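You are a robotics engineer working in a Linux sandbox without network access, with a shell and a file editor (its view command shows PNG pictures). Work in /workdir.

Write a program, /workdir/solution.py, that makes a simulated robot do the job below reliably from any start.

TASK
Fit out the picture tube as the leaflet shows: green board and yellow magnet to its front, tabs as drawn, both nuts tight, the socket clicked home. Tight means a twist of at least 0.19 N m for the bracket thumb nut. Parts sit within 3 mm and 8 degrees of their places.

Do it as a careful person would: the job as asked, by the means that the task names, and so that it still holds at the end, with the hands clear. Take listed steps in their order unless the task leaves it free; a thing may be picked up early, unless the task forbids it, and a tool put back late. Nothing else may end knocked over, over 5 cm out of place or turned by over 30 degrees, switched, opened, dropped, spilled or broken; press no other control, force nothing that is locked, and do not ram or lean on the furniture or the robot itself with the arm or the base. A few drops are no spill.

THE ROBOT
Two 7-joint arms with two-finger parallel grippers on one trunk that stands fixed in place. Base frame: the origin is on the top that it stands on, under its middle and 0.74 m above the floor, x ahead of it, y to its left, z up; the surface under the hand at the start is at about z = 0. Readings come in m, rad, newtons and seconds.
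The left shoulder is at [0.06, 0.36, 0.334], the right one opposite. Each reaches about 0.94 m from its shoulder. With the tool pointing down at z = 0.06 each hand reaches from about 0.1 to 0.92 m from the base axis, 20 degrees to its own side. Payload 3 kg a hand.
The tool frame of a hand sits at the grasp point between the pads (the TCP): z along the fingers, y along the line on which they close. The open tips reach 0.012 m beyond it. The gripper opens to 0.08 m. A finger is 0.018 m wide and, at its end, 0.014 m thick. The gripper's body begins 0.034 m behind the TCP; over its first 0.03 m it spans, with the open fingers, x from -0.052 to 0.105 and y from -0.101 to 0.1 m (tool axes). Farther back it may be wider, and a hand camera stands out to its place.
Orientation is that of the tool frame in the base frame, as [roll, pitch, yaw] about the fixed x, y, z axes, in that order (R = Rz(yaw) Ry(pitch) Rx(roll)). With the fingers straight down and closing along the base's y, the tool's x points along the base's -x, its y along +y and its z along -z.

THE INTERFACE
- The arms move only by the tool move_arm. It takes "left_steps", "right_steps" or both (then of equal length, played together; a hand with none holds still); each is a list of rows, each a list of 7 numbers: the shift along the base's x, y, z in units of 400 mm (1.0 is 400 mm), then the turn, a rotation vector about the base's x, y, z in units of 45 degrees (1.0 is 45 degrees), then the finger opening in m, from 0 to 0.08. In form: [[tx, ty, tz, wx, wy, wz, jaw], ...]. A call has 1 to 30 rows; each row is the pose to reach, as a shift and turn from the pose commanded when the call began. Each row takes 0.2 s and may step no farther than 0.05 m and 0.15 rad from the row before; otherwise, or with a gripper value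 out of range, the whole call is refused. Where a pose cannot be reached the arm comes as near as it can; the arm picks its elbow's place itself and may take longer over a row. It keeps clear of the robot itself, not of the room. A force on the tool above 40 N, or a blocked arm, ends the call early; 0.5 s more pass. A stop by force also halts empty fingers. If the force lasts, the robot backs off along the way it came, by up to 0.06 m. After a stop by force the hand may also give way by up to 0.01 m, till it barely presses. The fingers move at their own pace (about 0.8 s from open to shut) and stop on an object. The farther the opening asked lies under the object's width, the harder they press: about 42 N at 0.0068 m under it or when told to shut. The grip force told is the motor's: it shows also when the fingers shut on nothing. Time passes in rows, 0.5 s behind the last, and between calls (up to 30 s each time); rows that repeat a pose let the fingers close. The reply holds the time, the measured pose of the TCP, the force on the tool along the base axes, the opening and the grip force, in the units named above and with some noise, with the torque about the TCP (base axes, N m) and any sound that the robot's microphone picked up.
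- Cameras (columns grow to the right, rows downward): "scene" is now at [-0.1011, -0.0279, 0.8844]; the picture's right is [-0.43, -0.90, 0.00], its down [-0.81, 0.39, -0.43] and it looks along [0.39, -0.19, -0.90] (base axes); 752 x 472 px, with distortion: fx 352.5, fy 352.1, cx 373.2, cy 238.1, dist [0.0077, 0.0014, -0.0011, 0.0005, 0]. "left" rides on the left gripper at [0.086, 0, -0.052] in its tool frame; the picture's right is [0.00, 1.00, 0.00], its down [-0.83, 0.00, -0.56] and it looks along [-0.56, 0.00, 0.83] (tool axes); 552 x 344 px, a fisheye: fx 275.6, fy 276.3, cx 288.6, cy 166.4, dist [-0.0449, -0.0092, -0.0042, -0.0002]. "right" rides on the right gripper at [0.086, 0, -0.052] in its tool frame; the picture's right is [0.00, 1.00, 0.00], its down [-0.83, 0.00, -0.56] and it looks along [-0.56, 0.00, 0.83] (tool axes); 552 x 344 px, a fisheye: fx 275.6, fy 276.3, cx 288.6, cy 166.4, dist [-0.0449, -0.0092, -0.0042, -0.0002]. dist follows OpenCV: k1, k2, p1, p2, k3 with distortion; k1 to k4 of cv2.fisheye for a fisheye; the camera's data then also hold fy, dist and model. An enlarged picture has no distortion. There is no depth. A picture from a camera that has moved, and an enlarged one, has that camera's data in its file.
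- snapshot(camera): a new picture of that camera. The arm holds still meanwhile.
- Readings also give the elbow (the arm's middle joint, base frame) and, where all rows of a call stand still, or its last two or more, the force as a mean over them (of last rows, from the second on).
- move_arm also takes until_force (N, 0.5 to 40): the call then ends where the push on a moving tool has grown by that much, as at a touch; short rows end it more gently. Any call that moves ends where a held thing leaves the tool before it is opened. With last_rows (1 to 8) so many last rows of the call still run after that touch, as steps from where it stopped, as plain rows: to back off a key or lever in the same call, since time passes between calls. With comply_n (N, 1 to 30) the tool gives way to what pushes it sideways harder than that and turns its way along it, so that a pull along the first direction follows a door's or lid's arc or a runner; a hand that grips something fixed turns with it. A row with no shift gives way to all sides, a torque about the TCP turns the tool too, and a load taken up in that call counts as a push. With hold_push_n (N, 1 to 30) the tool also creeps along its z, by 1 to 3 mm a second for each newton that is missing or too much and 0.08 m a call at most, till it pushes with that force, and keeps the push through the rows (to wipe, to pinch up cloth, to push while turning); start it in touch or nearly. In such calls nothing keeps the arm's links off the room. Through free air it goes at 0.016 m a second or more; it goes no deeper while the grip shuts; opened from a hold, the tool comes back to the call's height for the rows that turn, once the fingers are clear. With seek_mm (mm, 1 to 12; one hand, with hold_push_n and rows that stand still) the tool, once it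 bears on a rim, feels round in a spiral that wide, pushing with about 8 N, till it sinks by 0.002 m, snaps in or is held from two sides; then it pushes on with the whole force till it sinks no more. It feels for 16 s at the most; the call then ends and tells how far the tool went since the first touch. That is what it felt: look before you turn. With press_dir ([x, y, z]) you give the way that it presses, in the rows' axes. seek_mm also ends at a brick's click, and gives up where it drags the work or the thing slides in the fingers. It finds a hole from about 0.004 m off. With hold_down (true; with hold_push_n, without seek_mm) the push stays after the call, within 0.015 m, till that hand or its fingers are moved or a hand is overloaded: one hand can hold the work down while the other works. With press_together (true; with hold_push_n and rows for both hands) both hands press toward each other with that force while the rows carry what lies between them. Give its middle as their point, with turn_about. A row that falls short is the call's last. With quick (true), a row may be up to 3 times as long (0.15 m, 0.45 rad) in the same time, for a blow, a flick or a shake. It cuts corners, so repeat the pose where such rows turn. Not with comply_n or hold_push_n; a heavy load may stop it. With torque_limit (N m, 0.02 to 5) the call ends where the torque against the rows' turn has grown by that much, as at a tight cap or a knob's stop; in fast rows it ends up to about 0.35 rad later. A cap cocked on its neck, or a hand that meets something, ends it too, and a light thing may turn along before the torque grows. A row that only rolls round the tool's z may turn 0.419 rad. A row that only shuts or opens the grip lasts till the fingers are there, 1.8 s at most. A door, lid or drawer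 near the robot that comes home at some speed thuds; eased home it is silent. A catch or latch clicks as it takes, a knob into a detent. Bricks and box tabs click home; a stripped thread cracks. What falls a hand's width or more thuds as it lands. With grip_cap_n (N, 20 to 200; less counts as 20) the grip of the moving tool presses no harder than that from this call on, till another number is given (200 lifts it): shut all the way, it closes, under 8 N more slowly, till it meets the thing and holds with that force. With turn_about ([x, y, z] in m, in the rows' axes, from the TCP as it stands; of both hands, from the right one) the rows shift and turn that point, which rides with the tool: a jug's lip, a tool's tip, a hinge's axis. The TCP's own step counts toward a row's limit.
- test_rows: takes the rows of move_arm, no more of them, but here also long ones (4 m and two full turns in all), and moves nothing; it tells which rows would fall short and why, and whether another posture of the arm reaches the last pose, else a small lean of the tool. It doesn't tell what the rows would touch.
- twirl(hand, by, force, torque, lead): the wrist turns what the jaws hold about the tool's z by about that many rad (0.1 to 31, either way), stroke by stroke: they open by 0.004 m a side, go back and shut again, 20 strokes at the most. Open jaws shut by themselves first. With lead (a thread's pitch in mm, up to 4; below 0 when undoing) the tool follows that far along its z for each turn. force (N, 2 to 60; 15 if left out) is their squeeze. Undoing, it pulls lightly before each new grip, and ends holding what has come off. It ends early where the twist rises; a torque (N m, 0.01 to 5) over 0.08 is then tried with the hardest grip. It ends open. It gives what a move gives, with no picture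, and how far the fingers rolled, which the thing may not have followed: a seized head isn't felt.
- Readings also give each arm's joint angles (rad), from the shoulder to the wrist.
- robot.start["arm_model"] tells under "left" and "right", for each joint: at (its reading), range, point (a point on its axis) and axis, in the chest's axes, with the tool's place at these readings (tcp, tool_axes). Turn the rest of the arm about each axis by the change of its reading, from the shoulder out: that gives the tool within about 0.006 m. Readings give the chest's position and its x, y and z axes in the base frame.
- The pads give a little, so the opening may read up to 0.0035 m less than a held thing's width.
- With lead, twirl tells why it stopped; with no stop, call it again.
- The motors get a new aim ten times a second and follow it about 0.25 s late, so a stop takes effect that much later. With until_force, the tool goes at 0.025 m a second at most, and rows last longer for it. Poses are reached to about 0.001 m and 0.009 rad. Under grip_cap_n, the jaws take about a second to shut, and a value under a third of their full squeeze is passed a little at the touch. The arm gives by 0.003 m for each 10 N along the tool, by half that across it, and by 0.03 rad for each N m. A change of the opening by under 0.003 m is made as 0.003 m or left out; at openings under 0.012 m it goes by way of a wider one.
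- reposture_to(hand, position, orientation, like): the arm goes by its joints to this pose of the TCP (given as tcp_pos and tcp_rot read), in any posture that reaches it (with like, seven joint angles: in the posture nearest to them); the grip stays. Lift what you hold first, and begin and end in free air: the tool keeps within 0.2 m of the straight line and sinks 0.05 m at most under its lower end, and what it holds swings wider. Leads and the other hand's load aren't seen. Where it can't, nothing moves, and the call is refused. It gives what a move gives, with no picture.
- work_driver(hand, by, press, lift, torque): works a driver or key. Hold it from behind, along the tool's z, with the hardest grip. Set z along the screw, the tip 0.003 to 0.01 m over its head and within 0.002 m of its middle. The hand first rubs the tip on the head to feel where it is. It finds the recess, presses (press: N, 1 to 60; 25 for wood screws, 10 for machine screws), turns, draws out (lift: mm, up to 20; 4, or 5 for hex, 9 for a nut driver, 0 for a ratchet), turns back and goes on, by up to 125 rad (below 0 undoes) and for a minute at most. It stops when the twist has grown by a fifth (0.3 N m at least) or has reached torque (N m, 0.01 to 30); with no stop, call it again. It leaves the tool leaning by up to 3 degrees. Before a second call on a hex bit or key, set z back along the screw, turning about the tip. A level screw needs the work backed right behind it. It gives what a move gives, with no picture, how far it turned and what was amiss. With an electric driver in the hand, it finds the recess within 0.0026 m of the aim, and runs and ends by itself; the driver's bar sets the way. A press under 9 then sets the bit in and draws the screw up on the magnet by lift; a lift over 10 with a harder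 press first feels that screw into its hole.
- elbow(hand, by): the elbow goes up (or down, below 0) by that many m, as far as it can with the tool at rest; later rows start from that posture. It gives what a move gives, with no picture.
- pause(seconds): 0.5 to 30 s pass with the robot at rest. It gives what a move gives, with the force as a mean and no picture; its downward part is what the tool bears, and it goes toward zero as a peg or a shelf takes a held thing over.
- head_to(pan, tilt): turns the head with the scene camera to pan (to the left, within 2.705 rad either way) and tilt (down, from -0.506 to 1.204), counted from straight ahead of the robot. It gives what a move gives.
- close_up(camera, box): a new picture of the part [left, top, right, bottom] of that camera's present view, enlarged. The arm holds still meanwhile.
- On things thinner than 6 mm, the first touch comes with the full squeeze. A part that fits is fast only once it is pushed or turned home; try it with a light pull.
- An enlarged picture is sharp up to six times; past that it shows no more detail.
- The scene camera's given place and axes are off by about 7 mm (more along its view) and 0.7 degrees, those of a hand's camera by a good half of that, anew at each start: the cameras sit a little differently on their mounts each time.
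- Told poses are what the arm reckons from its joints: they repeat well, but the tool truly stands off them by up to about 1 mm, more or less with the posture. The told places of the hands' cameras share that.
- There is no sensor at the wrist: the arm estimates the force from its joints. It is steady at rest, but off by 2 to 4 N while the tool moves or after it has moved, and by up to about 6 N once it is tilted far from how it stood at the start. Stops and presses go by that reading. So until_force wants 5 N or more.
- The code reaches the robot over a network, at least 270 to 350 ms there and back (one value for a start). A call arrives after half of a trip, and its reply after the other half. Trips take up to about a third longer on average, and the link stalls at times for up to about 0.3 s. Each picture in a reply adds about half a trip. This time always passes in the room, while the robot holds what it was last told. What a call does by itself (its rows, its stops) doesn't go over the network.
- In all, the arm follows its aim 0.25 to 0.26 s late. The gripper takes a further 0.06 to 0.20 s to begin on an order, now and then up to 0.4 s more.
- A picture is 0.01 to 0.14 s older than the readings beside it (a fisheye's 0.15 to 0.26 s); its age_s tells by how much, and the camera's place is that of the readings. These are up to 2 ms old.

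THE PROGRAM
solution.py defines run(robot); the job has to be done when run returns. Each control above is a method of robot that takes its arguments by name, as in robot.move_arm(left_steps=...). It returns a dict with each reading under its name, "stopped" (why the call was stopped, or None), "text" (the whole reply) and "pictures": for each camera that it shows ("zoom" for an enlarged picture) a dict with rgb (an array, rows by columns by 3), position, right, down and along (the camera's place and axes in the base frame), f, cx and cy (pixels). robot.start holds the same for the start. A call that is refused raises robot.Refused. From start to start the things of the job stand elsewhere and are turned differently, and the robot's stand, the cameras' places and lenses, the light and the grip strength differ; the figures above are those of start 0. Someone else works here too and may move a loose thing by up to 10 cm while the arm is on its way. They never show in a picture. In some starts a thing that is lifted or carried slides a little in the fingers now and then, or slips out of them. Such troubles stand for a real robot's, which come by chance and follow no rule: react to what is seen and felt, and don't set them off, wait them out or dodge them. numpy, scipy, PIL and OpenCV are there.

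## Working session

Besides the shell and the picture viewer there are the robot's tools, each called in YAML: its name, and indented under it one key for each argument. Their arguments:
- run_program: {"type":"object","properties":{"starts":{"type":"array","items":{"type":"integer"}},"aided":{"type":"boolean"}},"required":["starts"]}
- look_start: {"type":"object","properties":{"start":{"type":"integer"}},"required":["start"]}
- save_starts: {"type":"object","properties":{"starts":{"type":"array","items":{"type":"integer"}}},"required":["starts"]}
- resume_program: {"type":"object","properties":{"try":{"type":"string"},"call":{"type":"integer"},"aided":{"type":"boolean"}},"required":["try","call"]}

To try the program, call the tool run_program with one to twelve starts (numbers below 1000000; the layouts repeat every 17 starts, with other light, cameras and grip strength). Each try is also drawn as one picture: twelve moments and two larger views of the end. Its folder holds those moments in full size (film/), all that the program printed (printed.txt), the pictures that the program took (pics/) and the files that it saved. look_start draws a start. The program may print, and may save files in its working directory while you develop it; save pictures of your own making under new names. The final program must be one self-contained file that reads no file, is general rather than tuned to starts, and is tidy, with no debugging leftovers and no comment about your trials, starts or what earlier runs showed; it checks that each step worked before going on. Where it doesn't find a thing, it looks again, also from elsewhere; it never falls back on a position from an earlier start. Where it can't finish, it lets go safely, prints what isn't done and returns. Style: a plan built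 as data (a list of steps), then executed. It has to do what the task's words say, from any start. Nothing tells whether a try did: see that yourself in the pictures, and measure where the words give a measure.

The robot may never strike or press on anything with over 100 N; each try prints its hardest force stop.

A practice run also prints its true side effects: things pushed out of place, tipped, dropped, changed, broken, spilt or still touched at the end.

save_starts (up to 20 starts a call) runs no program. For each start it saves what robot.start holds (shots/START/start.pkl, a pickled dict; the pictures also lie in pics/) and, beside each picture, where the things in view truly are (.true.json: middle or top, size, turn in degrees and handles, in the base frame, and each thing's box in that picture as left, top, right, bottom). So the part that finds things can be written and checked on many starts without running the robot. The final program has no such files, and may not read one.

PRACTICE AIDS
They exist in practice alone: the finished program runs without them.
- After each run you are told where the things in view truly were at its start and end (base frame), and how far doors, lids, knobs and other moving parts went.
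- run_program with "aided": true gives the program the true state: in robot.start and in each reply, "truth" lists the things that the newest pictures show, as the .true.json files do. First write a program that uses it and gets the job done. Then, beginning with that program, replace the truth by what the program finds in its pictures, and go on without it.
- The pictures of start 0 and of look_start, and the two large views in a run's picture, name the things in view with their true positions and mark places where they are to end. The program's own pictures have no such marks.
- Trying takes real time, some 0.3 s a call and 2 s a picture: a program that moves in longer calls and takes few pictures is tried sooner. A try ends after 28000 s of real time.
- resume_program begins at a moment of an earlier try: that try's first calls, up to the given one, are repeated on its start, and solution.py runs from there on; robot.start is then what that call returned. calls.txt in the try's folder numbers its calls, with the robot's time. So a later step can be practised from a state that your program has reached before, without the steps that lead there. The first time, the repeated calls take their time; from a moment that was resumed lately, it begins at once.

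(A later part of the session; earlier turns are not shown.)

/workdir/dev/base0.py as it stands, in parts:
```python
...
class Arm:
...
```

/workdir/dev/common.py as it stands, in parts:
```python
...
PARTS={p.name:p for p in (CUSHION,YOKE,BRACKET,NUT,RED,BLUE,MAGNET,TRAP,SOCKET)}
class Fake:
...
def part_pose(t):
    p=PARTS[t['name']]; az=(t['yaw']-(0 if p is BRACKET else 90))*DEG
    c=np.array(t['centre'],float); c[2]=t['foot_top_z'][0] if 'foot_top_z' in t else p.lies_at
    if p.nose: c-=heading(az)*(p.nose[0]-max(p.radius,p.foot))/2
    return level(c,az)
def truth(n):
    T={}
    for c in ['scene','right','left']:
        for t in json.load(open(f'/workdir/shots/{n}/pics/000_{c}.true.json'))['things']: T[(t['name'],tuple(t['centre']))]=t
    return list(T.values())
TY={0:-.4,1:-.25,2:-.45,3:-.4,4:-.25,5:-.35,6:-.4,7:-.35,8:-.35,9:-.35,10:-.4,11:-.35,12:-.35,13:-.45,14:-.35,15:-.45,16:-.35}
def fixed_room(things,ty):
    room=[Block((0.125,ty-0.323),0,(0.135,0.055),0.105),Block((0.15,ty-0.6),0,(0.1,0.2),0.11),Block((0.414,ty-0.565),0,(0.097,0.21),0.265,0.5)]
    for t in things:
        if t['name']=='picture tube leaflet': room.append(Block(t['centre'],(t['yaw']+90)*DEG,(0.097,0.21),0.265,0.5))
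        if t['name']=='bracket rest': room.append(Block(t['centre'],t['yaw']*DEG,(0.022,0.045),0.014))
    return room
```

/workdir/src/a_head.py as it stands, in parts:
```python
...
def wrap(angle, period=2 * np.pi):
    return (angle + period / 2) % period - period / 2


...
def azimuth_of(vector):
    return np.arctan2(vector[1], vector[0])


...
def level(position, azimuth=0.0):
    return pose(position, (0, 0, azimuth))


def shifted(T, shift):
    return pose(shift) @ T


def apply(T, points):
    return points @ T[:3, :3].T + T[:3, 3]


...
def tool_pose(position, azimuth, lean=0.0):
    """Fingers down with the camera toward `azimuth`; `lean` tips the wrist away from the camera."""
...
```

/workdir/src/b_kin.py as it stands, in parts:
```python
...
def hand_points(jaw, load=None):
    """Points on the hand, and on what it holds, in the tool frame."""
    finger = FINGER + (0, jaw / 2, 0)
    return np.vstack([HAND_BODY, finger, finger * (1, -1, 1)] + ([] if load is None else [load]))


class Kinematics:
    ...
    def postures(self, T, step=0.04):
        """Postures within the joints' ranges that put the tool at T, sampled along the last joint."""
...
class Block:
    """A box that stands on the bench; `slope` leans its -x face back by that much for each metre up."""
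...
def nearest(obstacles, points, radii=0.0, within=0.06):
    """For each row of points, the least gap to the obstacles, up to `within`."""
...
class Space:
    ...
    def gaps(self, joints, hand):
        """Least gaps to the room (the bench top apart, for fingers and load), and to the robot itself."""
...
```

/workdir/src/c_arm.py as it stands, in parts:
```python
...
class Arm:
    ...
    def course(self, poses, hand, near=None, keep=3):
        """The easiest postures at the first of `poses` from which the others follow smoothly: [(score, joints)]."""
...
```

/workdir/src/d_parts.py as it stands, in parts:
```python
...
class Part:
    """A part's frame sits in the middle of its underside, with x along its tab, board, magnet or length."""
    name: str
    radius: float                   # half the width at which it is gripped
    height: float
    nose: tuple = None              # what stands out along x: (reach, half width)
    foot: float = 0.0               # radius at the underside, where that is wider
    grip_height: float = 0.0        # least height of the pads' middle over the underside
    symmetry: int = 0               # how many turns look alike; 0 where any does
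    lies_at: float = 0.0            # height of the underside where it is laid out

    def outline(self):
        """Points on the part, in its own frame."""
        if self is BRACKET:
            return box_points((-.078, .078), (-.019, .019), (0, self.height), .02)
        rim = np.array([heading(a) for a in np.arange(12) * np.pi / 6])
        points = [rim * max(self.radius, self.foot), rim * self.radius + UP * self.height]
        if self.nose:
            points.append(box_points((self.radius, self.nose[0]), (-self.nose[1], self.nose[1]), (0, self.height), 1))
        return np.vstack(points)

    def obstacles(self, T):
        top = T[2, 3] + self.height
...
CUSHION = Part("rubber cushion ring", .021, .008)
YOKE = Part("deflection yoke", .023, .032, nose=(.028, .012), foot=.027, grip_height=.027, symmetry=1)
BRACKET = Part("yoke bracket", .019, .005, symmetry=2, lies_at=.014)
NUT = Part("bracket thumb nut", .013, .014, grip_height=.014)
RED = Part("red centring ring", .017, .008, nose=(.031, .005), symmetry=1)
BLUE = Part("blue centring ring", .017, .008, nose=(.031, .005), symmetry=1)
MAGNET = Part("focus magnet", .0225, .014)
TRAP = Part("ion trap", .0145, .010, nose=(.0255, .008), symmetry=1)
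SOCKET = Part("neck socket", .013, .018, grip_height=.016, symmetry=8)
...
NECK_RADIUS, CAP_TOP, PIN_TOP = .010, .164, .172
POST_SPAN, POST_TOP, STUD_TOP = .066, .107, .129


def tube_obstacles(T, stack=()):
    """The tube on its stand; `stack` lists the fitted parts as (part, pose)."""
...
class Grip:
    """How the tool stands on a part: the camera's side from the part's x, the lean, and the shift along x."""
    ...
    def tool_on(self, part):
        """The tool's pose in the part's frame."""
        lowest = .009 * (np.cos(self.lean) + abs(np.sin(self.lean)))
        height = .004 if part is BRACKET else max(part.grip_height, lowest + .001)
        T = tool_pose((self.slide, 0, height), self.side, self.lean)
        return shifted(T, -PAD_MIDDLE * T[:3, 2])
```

View /workdir/pics/b.png

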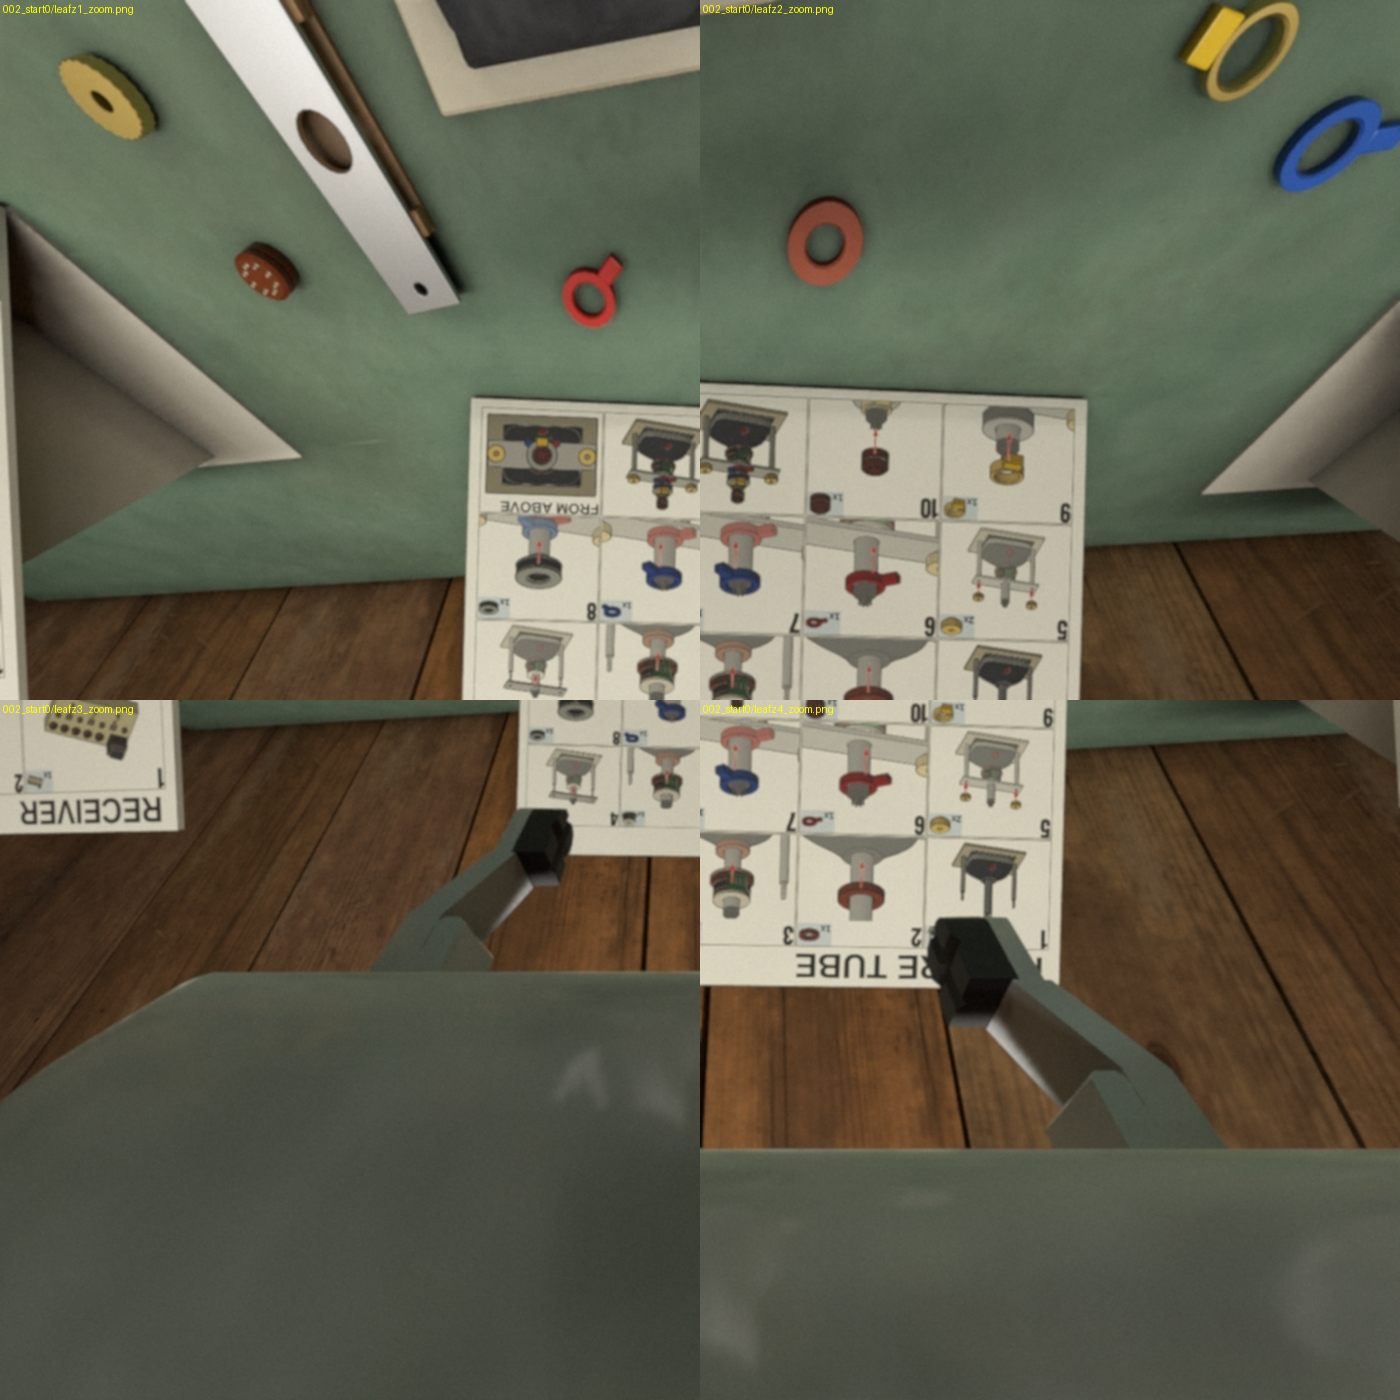

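View /workdir/pics/a.png

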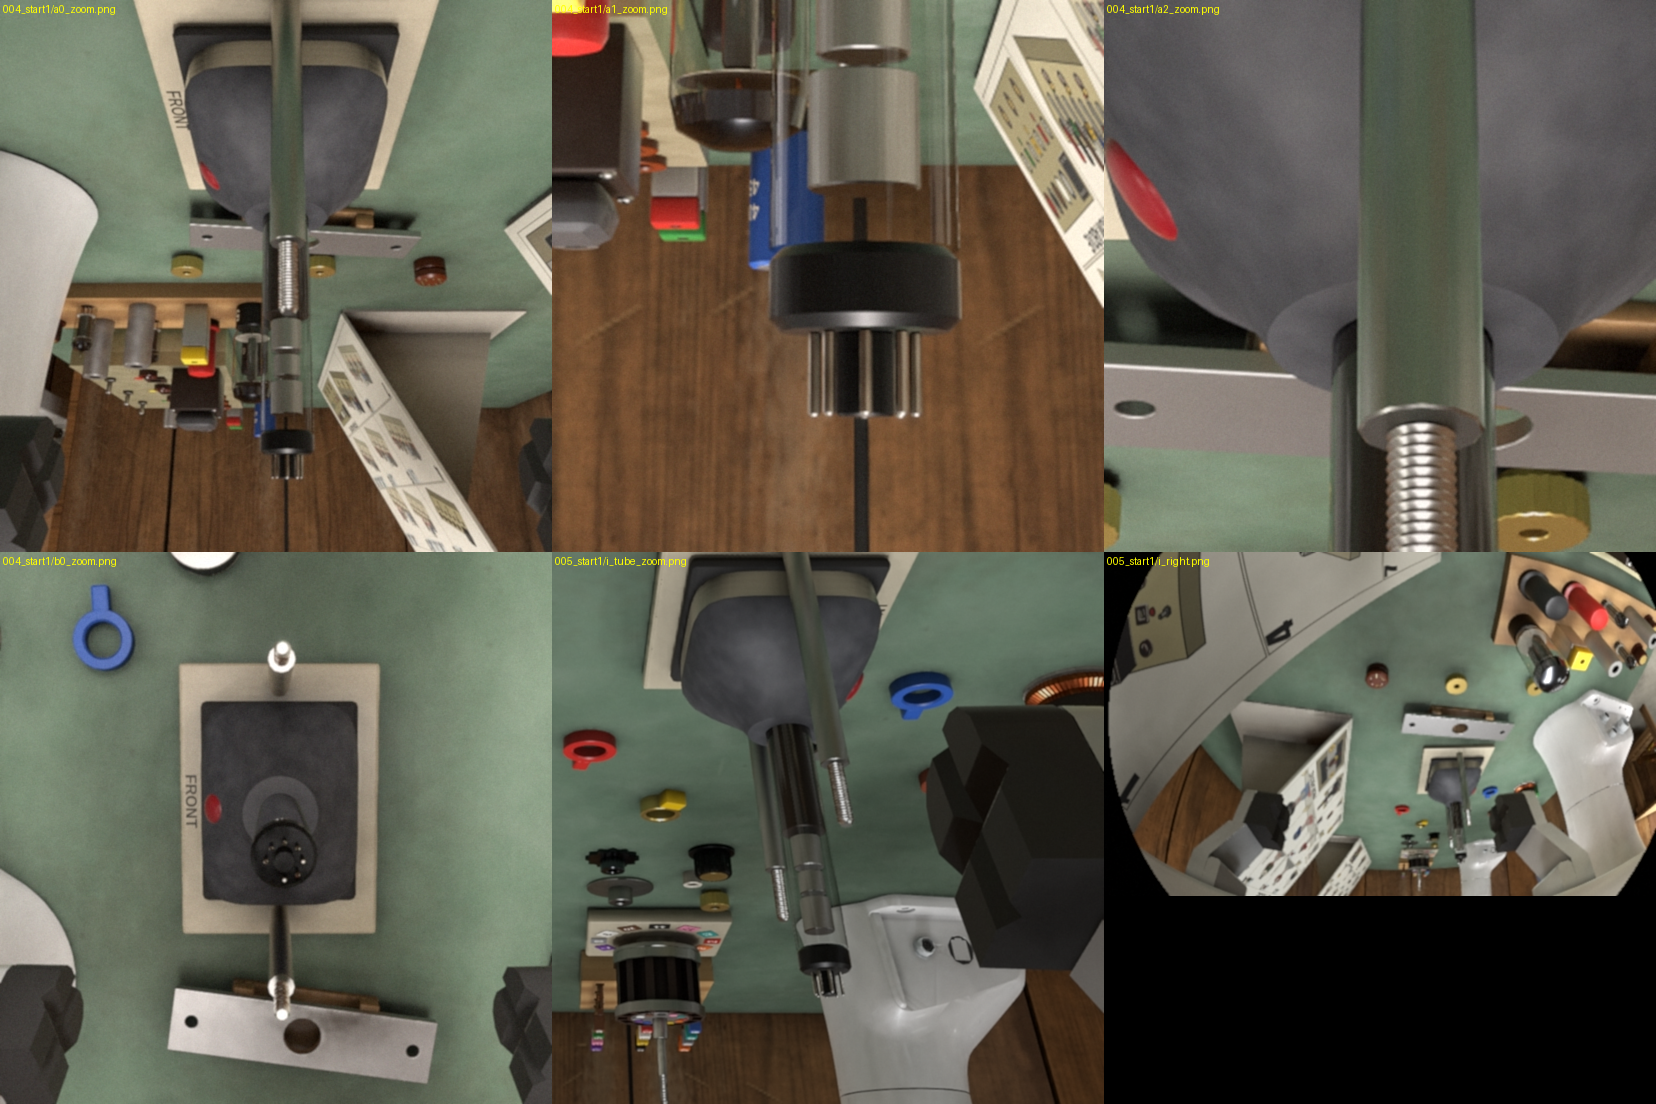

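```bash
cd /workdir/dev; cat > t8.py <<'E'
from common import *
A=Arm(Fake(8))
for ty in (-0.25,-0.35,-0.45):
    tube=level((0.26,ty,0),np.pi); A.space.room=tube_obstacles(tube)+fixed_room(truth(8),ty)[:3]+[Block((0.55,ty),0,(0.097,0.21),0.265,0.5)]
    print('ty',ty); t=time.time()
    for lean in (10,20,25,30,35,40,45,50,55):
        row=[]
        for az in range(90,271,15):
            G=Grip(az*DEG,lean*DEG).tool_on(RED)
            c=A.course([level((0.26,ty,z))@G for z in (0.185,0.16,0.135)],hand_points(0.045))
            row.append('%5.2f%s'%(c[0][0],'f' if abs(c[0][1][4])>1.9 else ' ') if c else '   -  ')
        print(lean,''.join(row))
    print(time.time()-t)
for n in range(17):
    s=Fake(n).start; print(n,s['left_tcp_pos'],s['right_tcp_pos'],np.round(s['right_joint angles'],2))
E
python3 t8.py
```

```text
ty -0.25
10    -     -     -     -     -     -     -     -     -     -     -     -     -  
20    -     -     -     -   0.01  0.05  0.07  0.10  0.10  0.10  0.07  0.05    -  
25    -     -     -     -   0.03  0.08  0.14  0.18  0.20  0.18  0.15  0.10  0.04 
30    -     -     -   0.02  0.08  0.15  0.22  0.23  0.23  0.23  0.23  0.17  0.09 
35  0.00f   -     -   0.06  0.12  0.21  0.23  0.23  0.23  0.23  0.23  0.23  0.14 
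40  0.00f   -     -   0.10  0.18  0.23  0.23  0.24  0.24  0.24  0.24  0.23  0.21 
45  0.00f   -   0.03  0.14  0.22  0.23  0.24  0.24  0.24  0.24  0.24  0.24  0.23 
50    -     -   0.07  0.19  0.23  0.23  0.24  0.24  0.25  0.25  0.25  0.24  0.23 
55    -     -   0.12  0.22  0.23  0.24  0.24  0.25  0.25  0.25  0.25  0.12  0.11 
4.143301248550415
ty -0.35
10    -     -     -     -     -     -     -     -     -     -     -     -     -  
20    -     -     -     -     -     -     -     -     -     -     -     -     -  
25    -     -     -     -   0.01  0.05  0.07  0.07  0.05  0.02    -     -     -  
30    -     -     -   0.03  0.08  0.13  0.15  0.15  0.12  0.09  0.02    -     -  
35    -     -   0.04  0.09  0.16  0.22  0.22  0.22  0.20  0.15  0.07    -     -  
40    -   0.06  0.15  0.19  0.22  0.23  0.23  0.23  0.23  0.23  0.13  0.04    -  
45    -   0.10  0.20  0.23  0.23  0.23  0.23  0.24  0.23  0.23  0.22  0.08    -  
50  0.03  0.16  0.23  0.23  0.24  0.24  0.24  0.24  0.24  0.24  0.23  0.13    -  
55  0.08  0.09  0.23  0.24  0.24  0.24  0.24  0.24  0.24  0.24  0.23  0.10  0.05 
3.1818466186523438
ty -0.45
10    -     -     -     -     -     -     -     -     -     -     -     -     -  
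20    -   0.05  0.08  0.11  0.11  0.08  0.06  0.02    -     -     -     -     -  
25  0.04  0.11  0.14  0.17  0.17  0.16  0.13  0.09  0.05    -     -     -     -  
30  0.09  0.16  0.21  0.23  0.23  0.23  0.23  0.16  0.10  0.02    -     -     -  
35  0.14  0.22  0.23  0.23  0.23  0.23  0.23  0.23  0.15  0.07    -     -     -  
40  0.19  0.23  0.23  0.24  0.24  0.24  0.23  0.23  0.23  0.11  0.01    -     -  
45  0.23  0.23  0.24  0.24  0.24  0.24  0.24  0.24  0.23  0.16  0.05    -     -  
50  0.23  0.24  0.24  0.24  0.24  0.25  0.24  0.24  0.24  0.23  0.08    -     -  
55  0.11  0.11  0.25  0.25  0.25  0.25  0.25  0.25  0.24  0.23  0.12    -     -  
2.9233756065368652
0 [0.548, -0.0774, 0.312] [0.2892, -0.4381, 0.3371] [ 0.14 -1.16 -0.39  2.87 -0.36  1.4   0.04]
1 [0.4834, -0.0473, 0.3611] [0.3516, -0.3821, 0.2924] [-0.11 -0.81  0.04  2.88  0.03  1.07 -0.1 ]
2 [0.5569, -0.0541, 0.3546] [0.4057, -0.5355, 0.3107] [-0.49 -0.47  0.02  2.6   0.01  1.01 -0.48]
3 [0.576, -0.1145, 0.3181] [0.4081, -0.5662, 0.37] [-0.53 -0.47 -0.    2.44 -0.    1.16 -0.53]
4 [0.5559, -0.0664, 0.3552] [0.3745, -0.5578, 0.3107] [-0.58 -0.52  0.02  2.65  0.01  1.02 -0.57]
5 [0.611, -0.0343, 0.3462] [0.3263, -0.4723, 0.3642] [-0.37 -0.88 -0.02  2.73 -0.02  1.29 -0.38]
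6 [0.5557, -0.0665, 0.3257] [0.0689, -0.7797, 0.2756] [-1.52 -0.31 -0.03  2.56 -0.01  0.89 -1.54]
7 [0.5368, -0.0054, 0.3167] [0.4385, -0.462, 0.3517] [-0.26 -0.5  -0.    2.52 -0.    1.12 -0.26]
8 [0.5271, -0.0114, 0.2924] [0.3278, -0.4148, 0.3673] [-0.1  -0.95 -0.09  2.76 -0.07  1.33 -0.13]
9 [0.4785, -0.0796, 0.3629] [0.338, -0.4838, 0.3567] [-0.4  -0.82 -0.02  2.72 -0.01  1.24 -0.4 ]
10 [0.478, -0.0836, 0.3688] [0.3439, -0.5266, 0.3242] [-0.55 -0.7   0.01  2.73  0.01  1.11 -0.54]
11 [0.6539, -0.012, 0.3263] [0.355, -0.4998, 0.2735] [-0.18 -0.66 -0.27  2.83 -0.2   0.96 -0.28]
12 [0.4851, -0.016, 0.2962] [0.4103, -0.4838, 0.3704] [-0.32 -0.58 -0.02  2.53 -0.01  1.19 -0.33]
13 [0.5571, -0.0543, 0.3181] [0.3264, -0.4547, 0.3482] [-0.31 -0.9  -0.03  2.78 -0.02  1.26 -0.32]
14 [0.5952, -0.0994, 0.3038] [0.0692, -0.78, 0.2902] [-1.56 -0.33  0.01  2.54  0.    0.93 -1.56]
15 [0.5503, -0.1036, 0.3267] [0.4316, -0.5099, 0.2837] [-0.4  -0.39  0.02  2.61  0.01  0.92 -0.39]
16 [0.5608, -0.0589, 0.3519] [0.4323, -0.5082, 0.3697] [-0.36 -0.48 -0.02  2.46 -0.01  1.17 -0.37]
```

```bash
cd /workdir; cat > src/g_plan.py <<'E'

# ---------------------------------------------------------------- choosing grips

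@dataclass
class Thing:
    """A part and where it was last seen."""
    part: Part
    T: np.ndarray


def alike(part, T):
    """The poses in which a part looks as it does at T."""
    n = part.symmetry or 12
    return [T @ level((0, 0, 0), k * 2 * np.pi / n) for k in range(n)]


class Grips:
    """Finds grips in which the arm can both take a part and bring it to its place."""

    def __init__(self, arm):
        self.arm = arm

    def score(self, tools, jaw, load=None):
        found = self.arm.course(tools, hand_points(jaw, load), keep=1)
        return found[0][0] if found else 0

    def at_bench(self, part, T, grip):
        tool = T @ grip.tool_on(part)
        return self.score([shifted(tool, UP * HOVER), shifted(tool, UP * HOVER / 2), tool], part.opening())

    def at_tube(self, part, goal, grip):
        tool = goal @ grip.tool_on(part)
        heights = np.linspace(part.entry + .012, grip.lowest(part, goal[2, 3]), 4)
        return self.score([shifted(tool, UP * (z - goal[2, 3])) for z in heights], 2 * part.radius + .008)

    def for_tube(self, part, goal):
        """Grips that can fit a part at `goal`, each with its score and the goal's pose that goes with it."""
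        if part is NUT:
            options = [(goal, Grip(0, 0))]
        elif part is BRACKET:
            options = [(T, Grip(0, lean * DEG, slide)) for T in alike(part, goal) for lean in (35, 40, 45)
                       for slide in (-.05, -.06)]
        else:
            toward = azimuth_of(self.arm.kin.shoulder - goal[:3, 3])
            sides = [wrap(toward + a * DEG - azimuth_of(goal[:3, 0])) for a in range(-60, 61, 15)]
            options = [(goal, Grip(side, lean * DEG)) for side in sides for lean in (35, 40, 45)]
            if part.symmetry != 1:
                options = [(goal @ level((0, 0, 0), g.side), replace(g, side=0)) for _, g in options]
        scored = [(self.at_tube(part, T, g), T, g) for T, g in options if g.suits(part)]
        return sorted([s for s in scored if s[0] > 0], key=lambda s: -s[0])

    def direct(self, part, T, fits):
        """The best of `fits` in which the part can be taken from T: (score, pose to take it at, grip, goal)."""
        best, tried = (0, None, None, None), set()
        for fit, goal, grip in fits:
            if fit > best[0] and grip not in tried:
                tried.add(grip)
                for at in alike(part, T):
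                    score = min(fit, self.at_bench(part, at, grip))
                    if score > best[0]:
                        best = (score, at, grip, goal)
        return best

    def by_way_of(self, part, T, fits, spots):
        """A grip and a spot to lay the part on, from where it can be fitted: (score, pose, grip, spot)."""
        takes = [(self.at_bench(part, T, grip) - 0.03 * grip.lean, grip)
                 for lean in (0, 20, 35, 50) for side in range(0, 360, 20)
                 for grip in [Grip(side * DEG, lean * DEG)] if grip.suits(part)]
        takes = sorted([t for t in takes if t[0] > 0], key=lambda t: -t[0])[:6]
        best = (0, None, None, None)
        for spot in spots:
            for turn in range(0, 360, 30):
                laid = level(spot, turn * DEG)
                for take, grip in takes:
                    if take > best[0]:
                        score = min(take, self.at_bench(part, laid, grip))
                        if score > best[0]:
                            score = min(score, self.direct(part, laid, fits[:6])[0])
                        if score > best[0]:
                            best = (score, T, grip, laid)
                if best[0] > 0.9 * min([t[0] for t in takes[:1]] + [fits[0][0]]):
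                    return best
        return best
E
python3 - <<'E'
import re
s=open('/workdir/src/d_parts.py').read()
s=s.replace('''    lies_at: float = 0.0            # height of the underside where it is laid out
''','''    lies_at: float = 0.0            # height of the underside where it is laid out
    entry: float = .172             # height at which its underside meets the tube

    def opening(self):
        return 2 * self.radius + .016
''')
s=s.replace('NUT = Part("bracket thumb nut", .013, .014, grip_height=.014)','NUT = Part("bracket thumb nut", .013, .014, grip_height=.016, entry=.129)')
s+='''
    def suits(self, part):
        """Whether the fingers keep off a tab, board or magnet, and take the bracket across."""
        if part is BRACKET:
            return abs(np.sin(self.side)) < 0.01
        return not part.nose or abs(np.cos(self.side)) > np.cos(36 * DEG)

    def lowest(self, part, seat):
        """How low the hand can bring the part's underside before the gripper's body nears the tube's pins."""
        if part in (BRACKET, NUT):
            return seat
        palm = apply(self.tool_on(part), np.array([0, 0, -PALM]))
        over = palm[2] + (np.hypot(*palm[:2]) - .006) * np.tan(self.lean)
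        return max(seat, PIN_TOP + .004 - over)
'''
s=s.replace("POST_SPAN, POST_TOP, STUD_TOP = .066, .107, .129\n","POST_SPAN, POST_TOP, STUD_TOP = .066, .107, .129\nHOVER = .06                         # how far over a part the hand comes and goes\n")
open('/workdir/src/d_parts.py','w').write(s)
E
cat >> dev/common.py <<'E'
def all_truth(n):
    """things of a layout"""
    return truth(n)
E
cat > dev/t9.py <<'E'
from common import *
ORDER=[(CUSHION,.067,0),(YOKE,.075,0),(BRACKET,.107,90),(NUT,.112,1),(NUT,.112,-1),(RED,.112,-47.5),(BLUE,.120,47.5),(MAGNET,.128,0),(TRAP,.142,0),(SOCKET,.158,0)]
for n in map(int,sys.argv[1:]):
    A=Arm(Fake(n)); G=Grips(A); tr=truth(n); ty=TY[n]; tube=level((0.26,ty,0),np.pi)
    things=[Thing(PARTS[t['name']],part_pose(t)) for t in tr if t['name'] in PARTS]
    fixed=fixed_room(tr,ty); stack=[]; out=[]; t0=time.time()
    for part,z,a in ORDER:
        c=[t for t in things if t.part is part]
        if part is NUT:
            p=apply(tube,np.array([0,a*POST_SPAN,z])); goal=level(p,azimuth_of(p-tube[:3,3]))
        else: goal=tube@level((0,0,z),a*DEG)
        if not c: out.append('?'); stack.append((part,goal)); continue
        th=c[0]; things=[t for t in things if t is not th]
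        A.space.room=fixed+tube_obstacles(tube,stack)+[o for t in things for o in t.part.obstacles(t.T)]
        fits=G.for_tube(part,goal)
        if not fits: out.append('NOFIT'); stack.append((part,goal)); continue
        d=G.direct(part,th.T,fits); s='%.2f/%.2f'%(d[0],fits[0][0])
        if d[0]<min(0.08,0.7*fits[0][0]) and part is not BRACKET:
            grid=np.array([(x,y,0) for x in np.arange(0.2,0.43,0.02) for y in np.arange(ty-0.25,ty+0.35,0.02)])
            gap=nearest(A.space.room,grid[:,None],0,0.12); gap[np.hypot(grid[:,0]-.06,grid[:,1]+.36)<0.3]=0
            spots=[th.T[:3,3]]+[grid[np.argmax(gap)]]
            w=G.by_way_of(part,th.T,fits,spots); s+='>%.2f'%w[0]+('' if w[2] is None else '(L%d%s)'%(w[2].lean/DEG+.5,'s' if np.allclose(w[3][:3,3],th.T[:3,3]) else ''))
        out.append(s); stack.append((part,goal))
    print(n,ty,' '.join(out),'%.0fs'%(time.time()-t0),flush=True)
E
cd dev; (python3 t9.py 0 1 2 3 4 5 6 7 8 > /tmp/a.txt &  python3 t9.py 9 10 11 12 13 14 15 16 > /tmp/b.txt; wait); cat /tmp/a.txt /tmp/b.txt
```

```text
0 -0.4 0.15/0.19 0.09/0.19 0.17/0.23 0.01/0.01 0.00/0.02>0.02(L20) 0.07/0.16>0.15(L20) 0.11/0.11 0.23/0.24 0.04/0.04 0.20/0.20 73s
1 -0.25 0.00/0.19>0.00 0.05/0.19>0.01(L50s) 0.15/0.24 0.00/0.01>0.00 NOFIT 0.00/0.15>0.15(L35s) 0.00/0.12>0.12(L0) 0.24/0.24 0.05/0.05 0.00/0.21>0.21(L20) 108s
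2 -0.45 0.15/0.19 0.07/0.19>0.18(L50s) 0.16/0.24 NOFIT 0.02/0.02 0.04/0.16>0.15(L0s) 0.07/0.11 0.12/0.24 0.00/0.05>0.05(L35) 0.20/0.21 53s
3 -0.4 0.17/0.19 0.18/0.19 0.16/0.23 0.01/0.01 0.00/0.02>0.02(L35) 0.00/0.16>0.00 0.00/0.11>0.11(L20s) 0.24/0.24 0.04/0.04 0.20/0.20 31s
4 -0.25 0.00/0.19>0.01(L20) 0.00/0.19>0.17(L0) 0.12/0.24 0.00/0.01>0.01(L50) NOFIT 0.14/0.15 0.11/0.12 0.24/0.24 0.05/0.05 0.21/0.21 34s
5 -0.35 0.00/0.18>0.00 0.00/0.18>0.00 0.03/0.14 0.01/0.01 0.01/0.01 0.16/0.16 0.00/0.11>0.11(L20s) 0.24/0.24 0.00/0.04>0.04(L50) 0.20/0.20 43s
6 -0.4 0.19/0.19 0.00/0.19>0.00 0.23/0.23 0.01/0.01 0.02/0.02 0.00/0.16>0.00 0.11/0.11 0.24/0.24 0.04/0.04 0.20/0.20 18s
7 -0.35 0.18/0.18 0.00/0.18>0.18(L20) 0.11/0.14 0.01/0.01 ? 0.00/0.16>0.02(L35s) 0.11/0.11 0.23/0.23 0.03/0.04 0.20/0.20 42s
8 -0.35 0.18/0.18 0.08/0.18>0.09(L50s) 0.03/0.14 0.00/0.01>0.00 0.01/0.01 0.00/0.16>0.16(L20) 0.08/0.11>0.11(L35s) 0.00/0.23>0.02(L50) 0.04/0.04 0.20/0.20 35s
9 -0.35 0.10/0.18 0.02/0.18>0.11(L20s) 0.03/0.14 0.01/0.01 0.00/0.01>0.01(L35) 0.00/0.16>0.16(L35s) 0.00/0.11>0.11(L35) 0.24/0.24 0.04/0.04 0.02/0.20>0.15(L0) 116s
10 -0.4 0.19/0.19 0.00/0.19>0.16(L50) 0.17/0.23 0.00/0.01>0.01(L35) 0.00/0.02>0.02(L35) 0.16/0.16 0.06/0.11>0.11(L35s) 0.24/0.24 0.00/0.04>0.04(L35) 0.20/0.20 66s
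11 -0.35 0.18/0.18 0.18/0.18 0.14/0.14 0.01/0.01 0.00/0.01>0.01(L35) 0.00/0.16>0.15(L20s) 0.11/0.11 0.24/0.24 0.04/0.04 0.20/0.20 57s
12 -0.35 0.15/0.18 0.01/0.18>0.06(L20) 0.11/0.14 0.00/0.01>0.01(L35) 0.01/0.01 0.11/0.16 0.00/0.11>0.00 0.24/0.24 0.04/0.04 0.20/0.20 30s
13 -0.45 0.00/0.19>0.00 0.19/0.19 0.12/0.24 NOFIT 0.02/0.02 0.15/0.16 0.07/0.11 0.06/0.24>0.07(L50) 0.05/0.05 0.20/0.21 18s
14 -0.35 0.18/0.18 0.00/0.18>0.02(L20) 0.08/0.14 0.01/0.01 0.01/0.01 0.00/0.16>0.16(L35s) 0.00/0.11>0.10(L35s) 0.24/0.24 0.04/0.04 0.20/0.20 42s
15 -0.45 0.19/0.19 0.18/0.19 0.13/0.24 NOFIT 0.01/0.01 0.16/0.16 0.11/0.11 0.24/0.24 0.01/0.05>0.05(L35s) 0.00/0.21>0.18(L0) 78s
16 -0.35 0.18/0.18 0.18/0.18 0.14/0.14 0.00/0.01>0.01(L35) 0.01/0.01 0.00/0.16>0.00 0.00/0.11>0.09(L20) 0.24/0.24 0.04/0.04 0.20/0.20 31s
```

```bash
cd /workdir/dev; cat > t10.py <<'E'
from common import *
A=Arm(Fake(8)); print(A.kin.low,A.kin.high)
H=hand_points(0.04)
def best(T,sel=None):
    q=A.kin.postures(T,0.005)
    if not len(q): return '    -      '
    m=np.minimum(q-A.kin.low,A.kin.high-q)[:,:6].min(1)
    k=np.argsort(-m)[:200]; own=A.space.gaps(q[k],H)[1]
    s=np.minimum(m[k],own*9); j=np.argmax(s)
    return '%5.3f/%4.0f%s'%(m[k][j],own[j]*1000,'f' if abs(q[k][j][4])>1.9 else ' ')
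for y in (-0.184,-0.284,-0.316,-0.334,-0.384,-0.416,-0.466,-0.516):
    print(y,[best(tool_pose((0.26,y,z),(90 if y>-0.36 else 270)*DEG)) for z in (0.125,0.135,0.145,0.155,0.17,0.19)])
print('radial, z=.013, lean rows')
for lean in (0,10,20,30,40,50):
    print(lean,[best(tool_pose((0.06+r*np.cos(-.6),-0.36+r*np.sin(-.6),0.013),np.pi-.6,lean*DEG)) for r in (0.11,0.13,0.15,0.17,0.2,0.23,0.26,0.3)])
print('camera outward')
for lean in (0,-10,-20,-30,-40):
    print(lean,[best(tool_pose((0.06+r*np.cos(-.6),-0.36+r*np.sin(-.6),0.013),-.6,lean*DEG)) for r in (0.11,0.13,0.15,0.17,0.2,0.23,0.26,0.3)])
E
python3 t10.py
```

```text
[-2.862 -1.728 -2.862  0.105 -2.862 -0.576 -3.648] [2.862 1.728 2.862 3.037 2.862 3.124 2.077]
-0.184 ['0.099/  41f', '0.072/  40f', '0.045/  46f', '0.025/   4 ', '0.031/   5 ', '0.045/   5 ']
-0.284 ['0.142/  33f', '0.110/  29f', '0.078/  28f', '0.047/  40f', '0.000/  42f', '    -      ']
-0.316 ['0.148/  17f', '0.115/  23f', '0.082/  14f', '0.050/  26f', '0.002/  21f', '    -      ']
-0.334 ['0.150/  28f', '0.116/  33f', '0.083/  39f', '0.051/  12f', '0.002/  18f', '    -      ']
-0.384 ['0.150/  28f', '0.117/  33f', '0.083/  17f', '0.051/  20f', '0.003/  26f', '    -      ']
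-0.416 ['0.146/  22f', '0.114/  37f', '0.081/  18f', '0.049/  19f', '0.002/  34f', '    -      ']
-0.466 ['0.133/  42f', '0.103/  39f', '0.072/  42f', '0.042/  39f', '    -      ', '    -      ']
-0.516 ['0.111/  38f', '0.083/  42f', '0.055/  39f', '0.027/  43f', '0.003/  17 ', '0.019/  17 ']
radial, z=.013, lean rows
0 ['0.025/ -62f', '0.013/ -42f', '0.119/ -22f', '0.168/  -2f', '0.249/  27f', '0.328/  50f', '0.409/  54f', '0.339/  53f']
10 ['0.057/ -53f', '0.151/ -33f', '0.142/ -13f', '0.189/   7f', '0.324/  37f', '0.258/  52f', '0.205/  43 ', '0.313/  42 ']
20 ['0.204/ -41f', '0.213/ -21f', '0.187/  -1f', '0.182/  19f', '0.131/  42 ', '0.213/  42 ', '0.298/  42 ', '0.410/  46 ']
30 ['0.129/ -26f', '0.088/  -6f', '0.101/  14 ', '0.156/  34 ', '0.240/  40 ', '0.322/  46 ', '0.405/  45 ', '0.471/  44 ']
40 ['0.085/  -9 ', '0.163/  11 ', '0.220/  27 ', '0.273/  42 ', '0.352/  42 ', '0.411/  45 ', '0.458/  44 ', '0.558/  47 ']
50 ['0.222/  10 ', '0.281/  30 ', '0.331/  42 ', '0.380/  46 ', '0.414/  45 ', '0.481/  45 ', '0.557/  47 ', '0.668/  51 ']
camera outward
0 ['0.025/  -6f', '0.074/  14f', '0.124/  27f', '0.174/  41f', '0.250/  42f', '0.329/  43f', '0.406/  45f', '0.339/  41f']
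-10 ['0.120/   2f', '0.185/  22f', '0.235/  35f', '0.285/  42f', '0.324/  42f', '0.258/  40f', '0.202/  22 ', '0.312/  51 ']
-20 ['0.236/  12f', '0.280/  32f', '0.233/  40f', '0.189/  39f', '0.128/  46f', '0.213/  23 ', '0.297/  45 ', '0.410/  52 ']
-30 ['0.148/  23f', '0.104/  38f', '0.061/  38f', '0.116/  10 ', '0.240/  29 ', '0.322/  52 ', '0.404/  53 ', '0.484/  54 ']
-40 ['0.056/   4 ', '0.144/  13 ', '0.220/  25 ', '0.273/  40 ', '0.351/  52 ', '0.430/  53 ', '0.483/  53 ', '0.547/  55 ']
```

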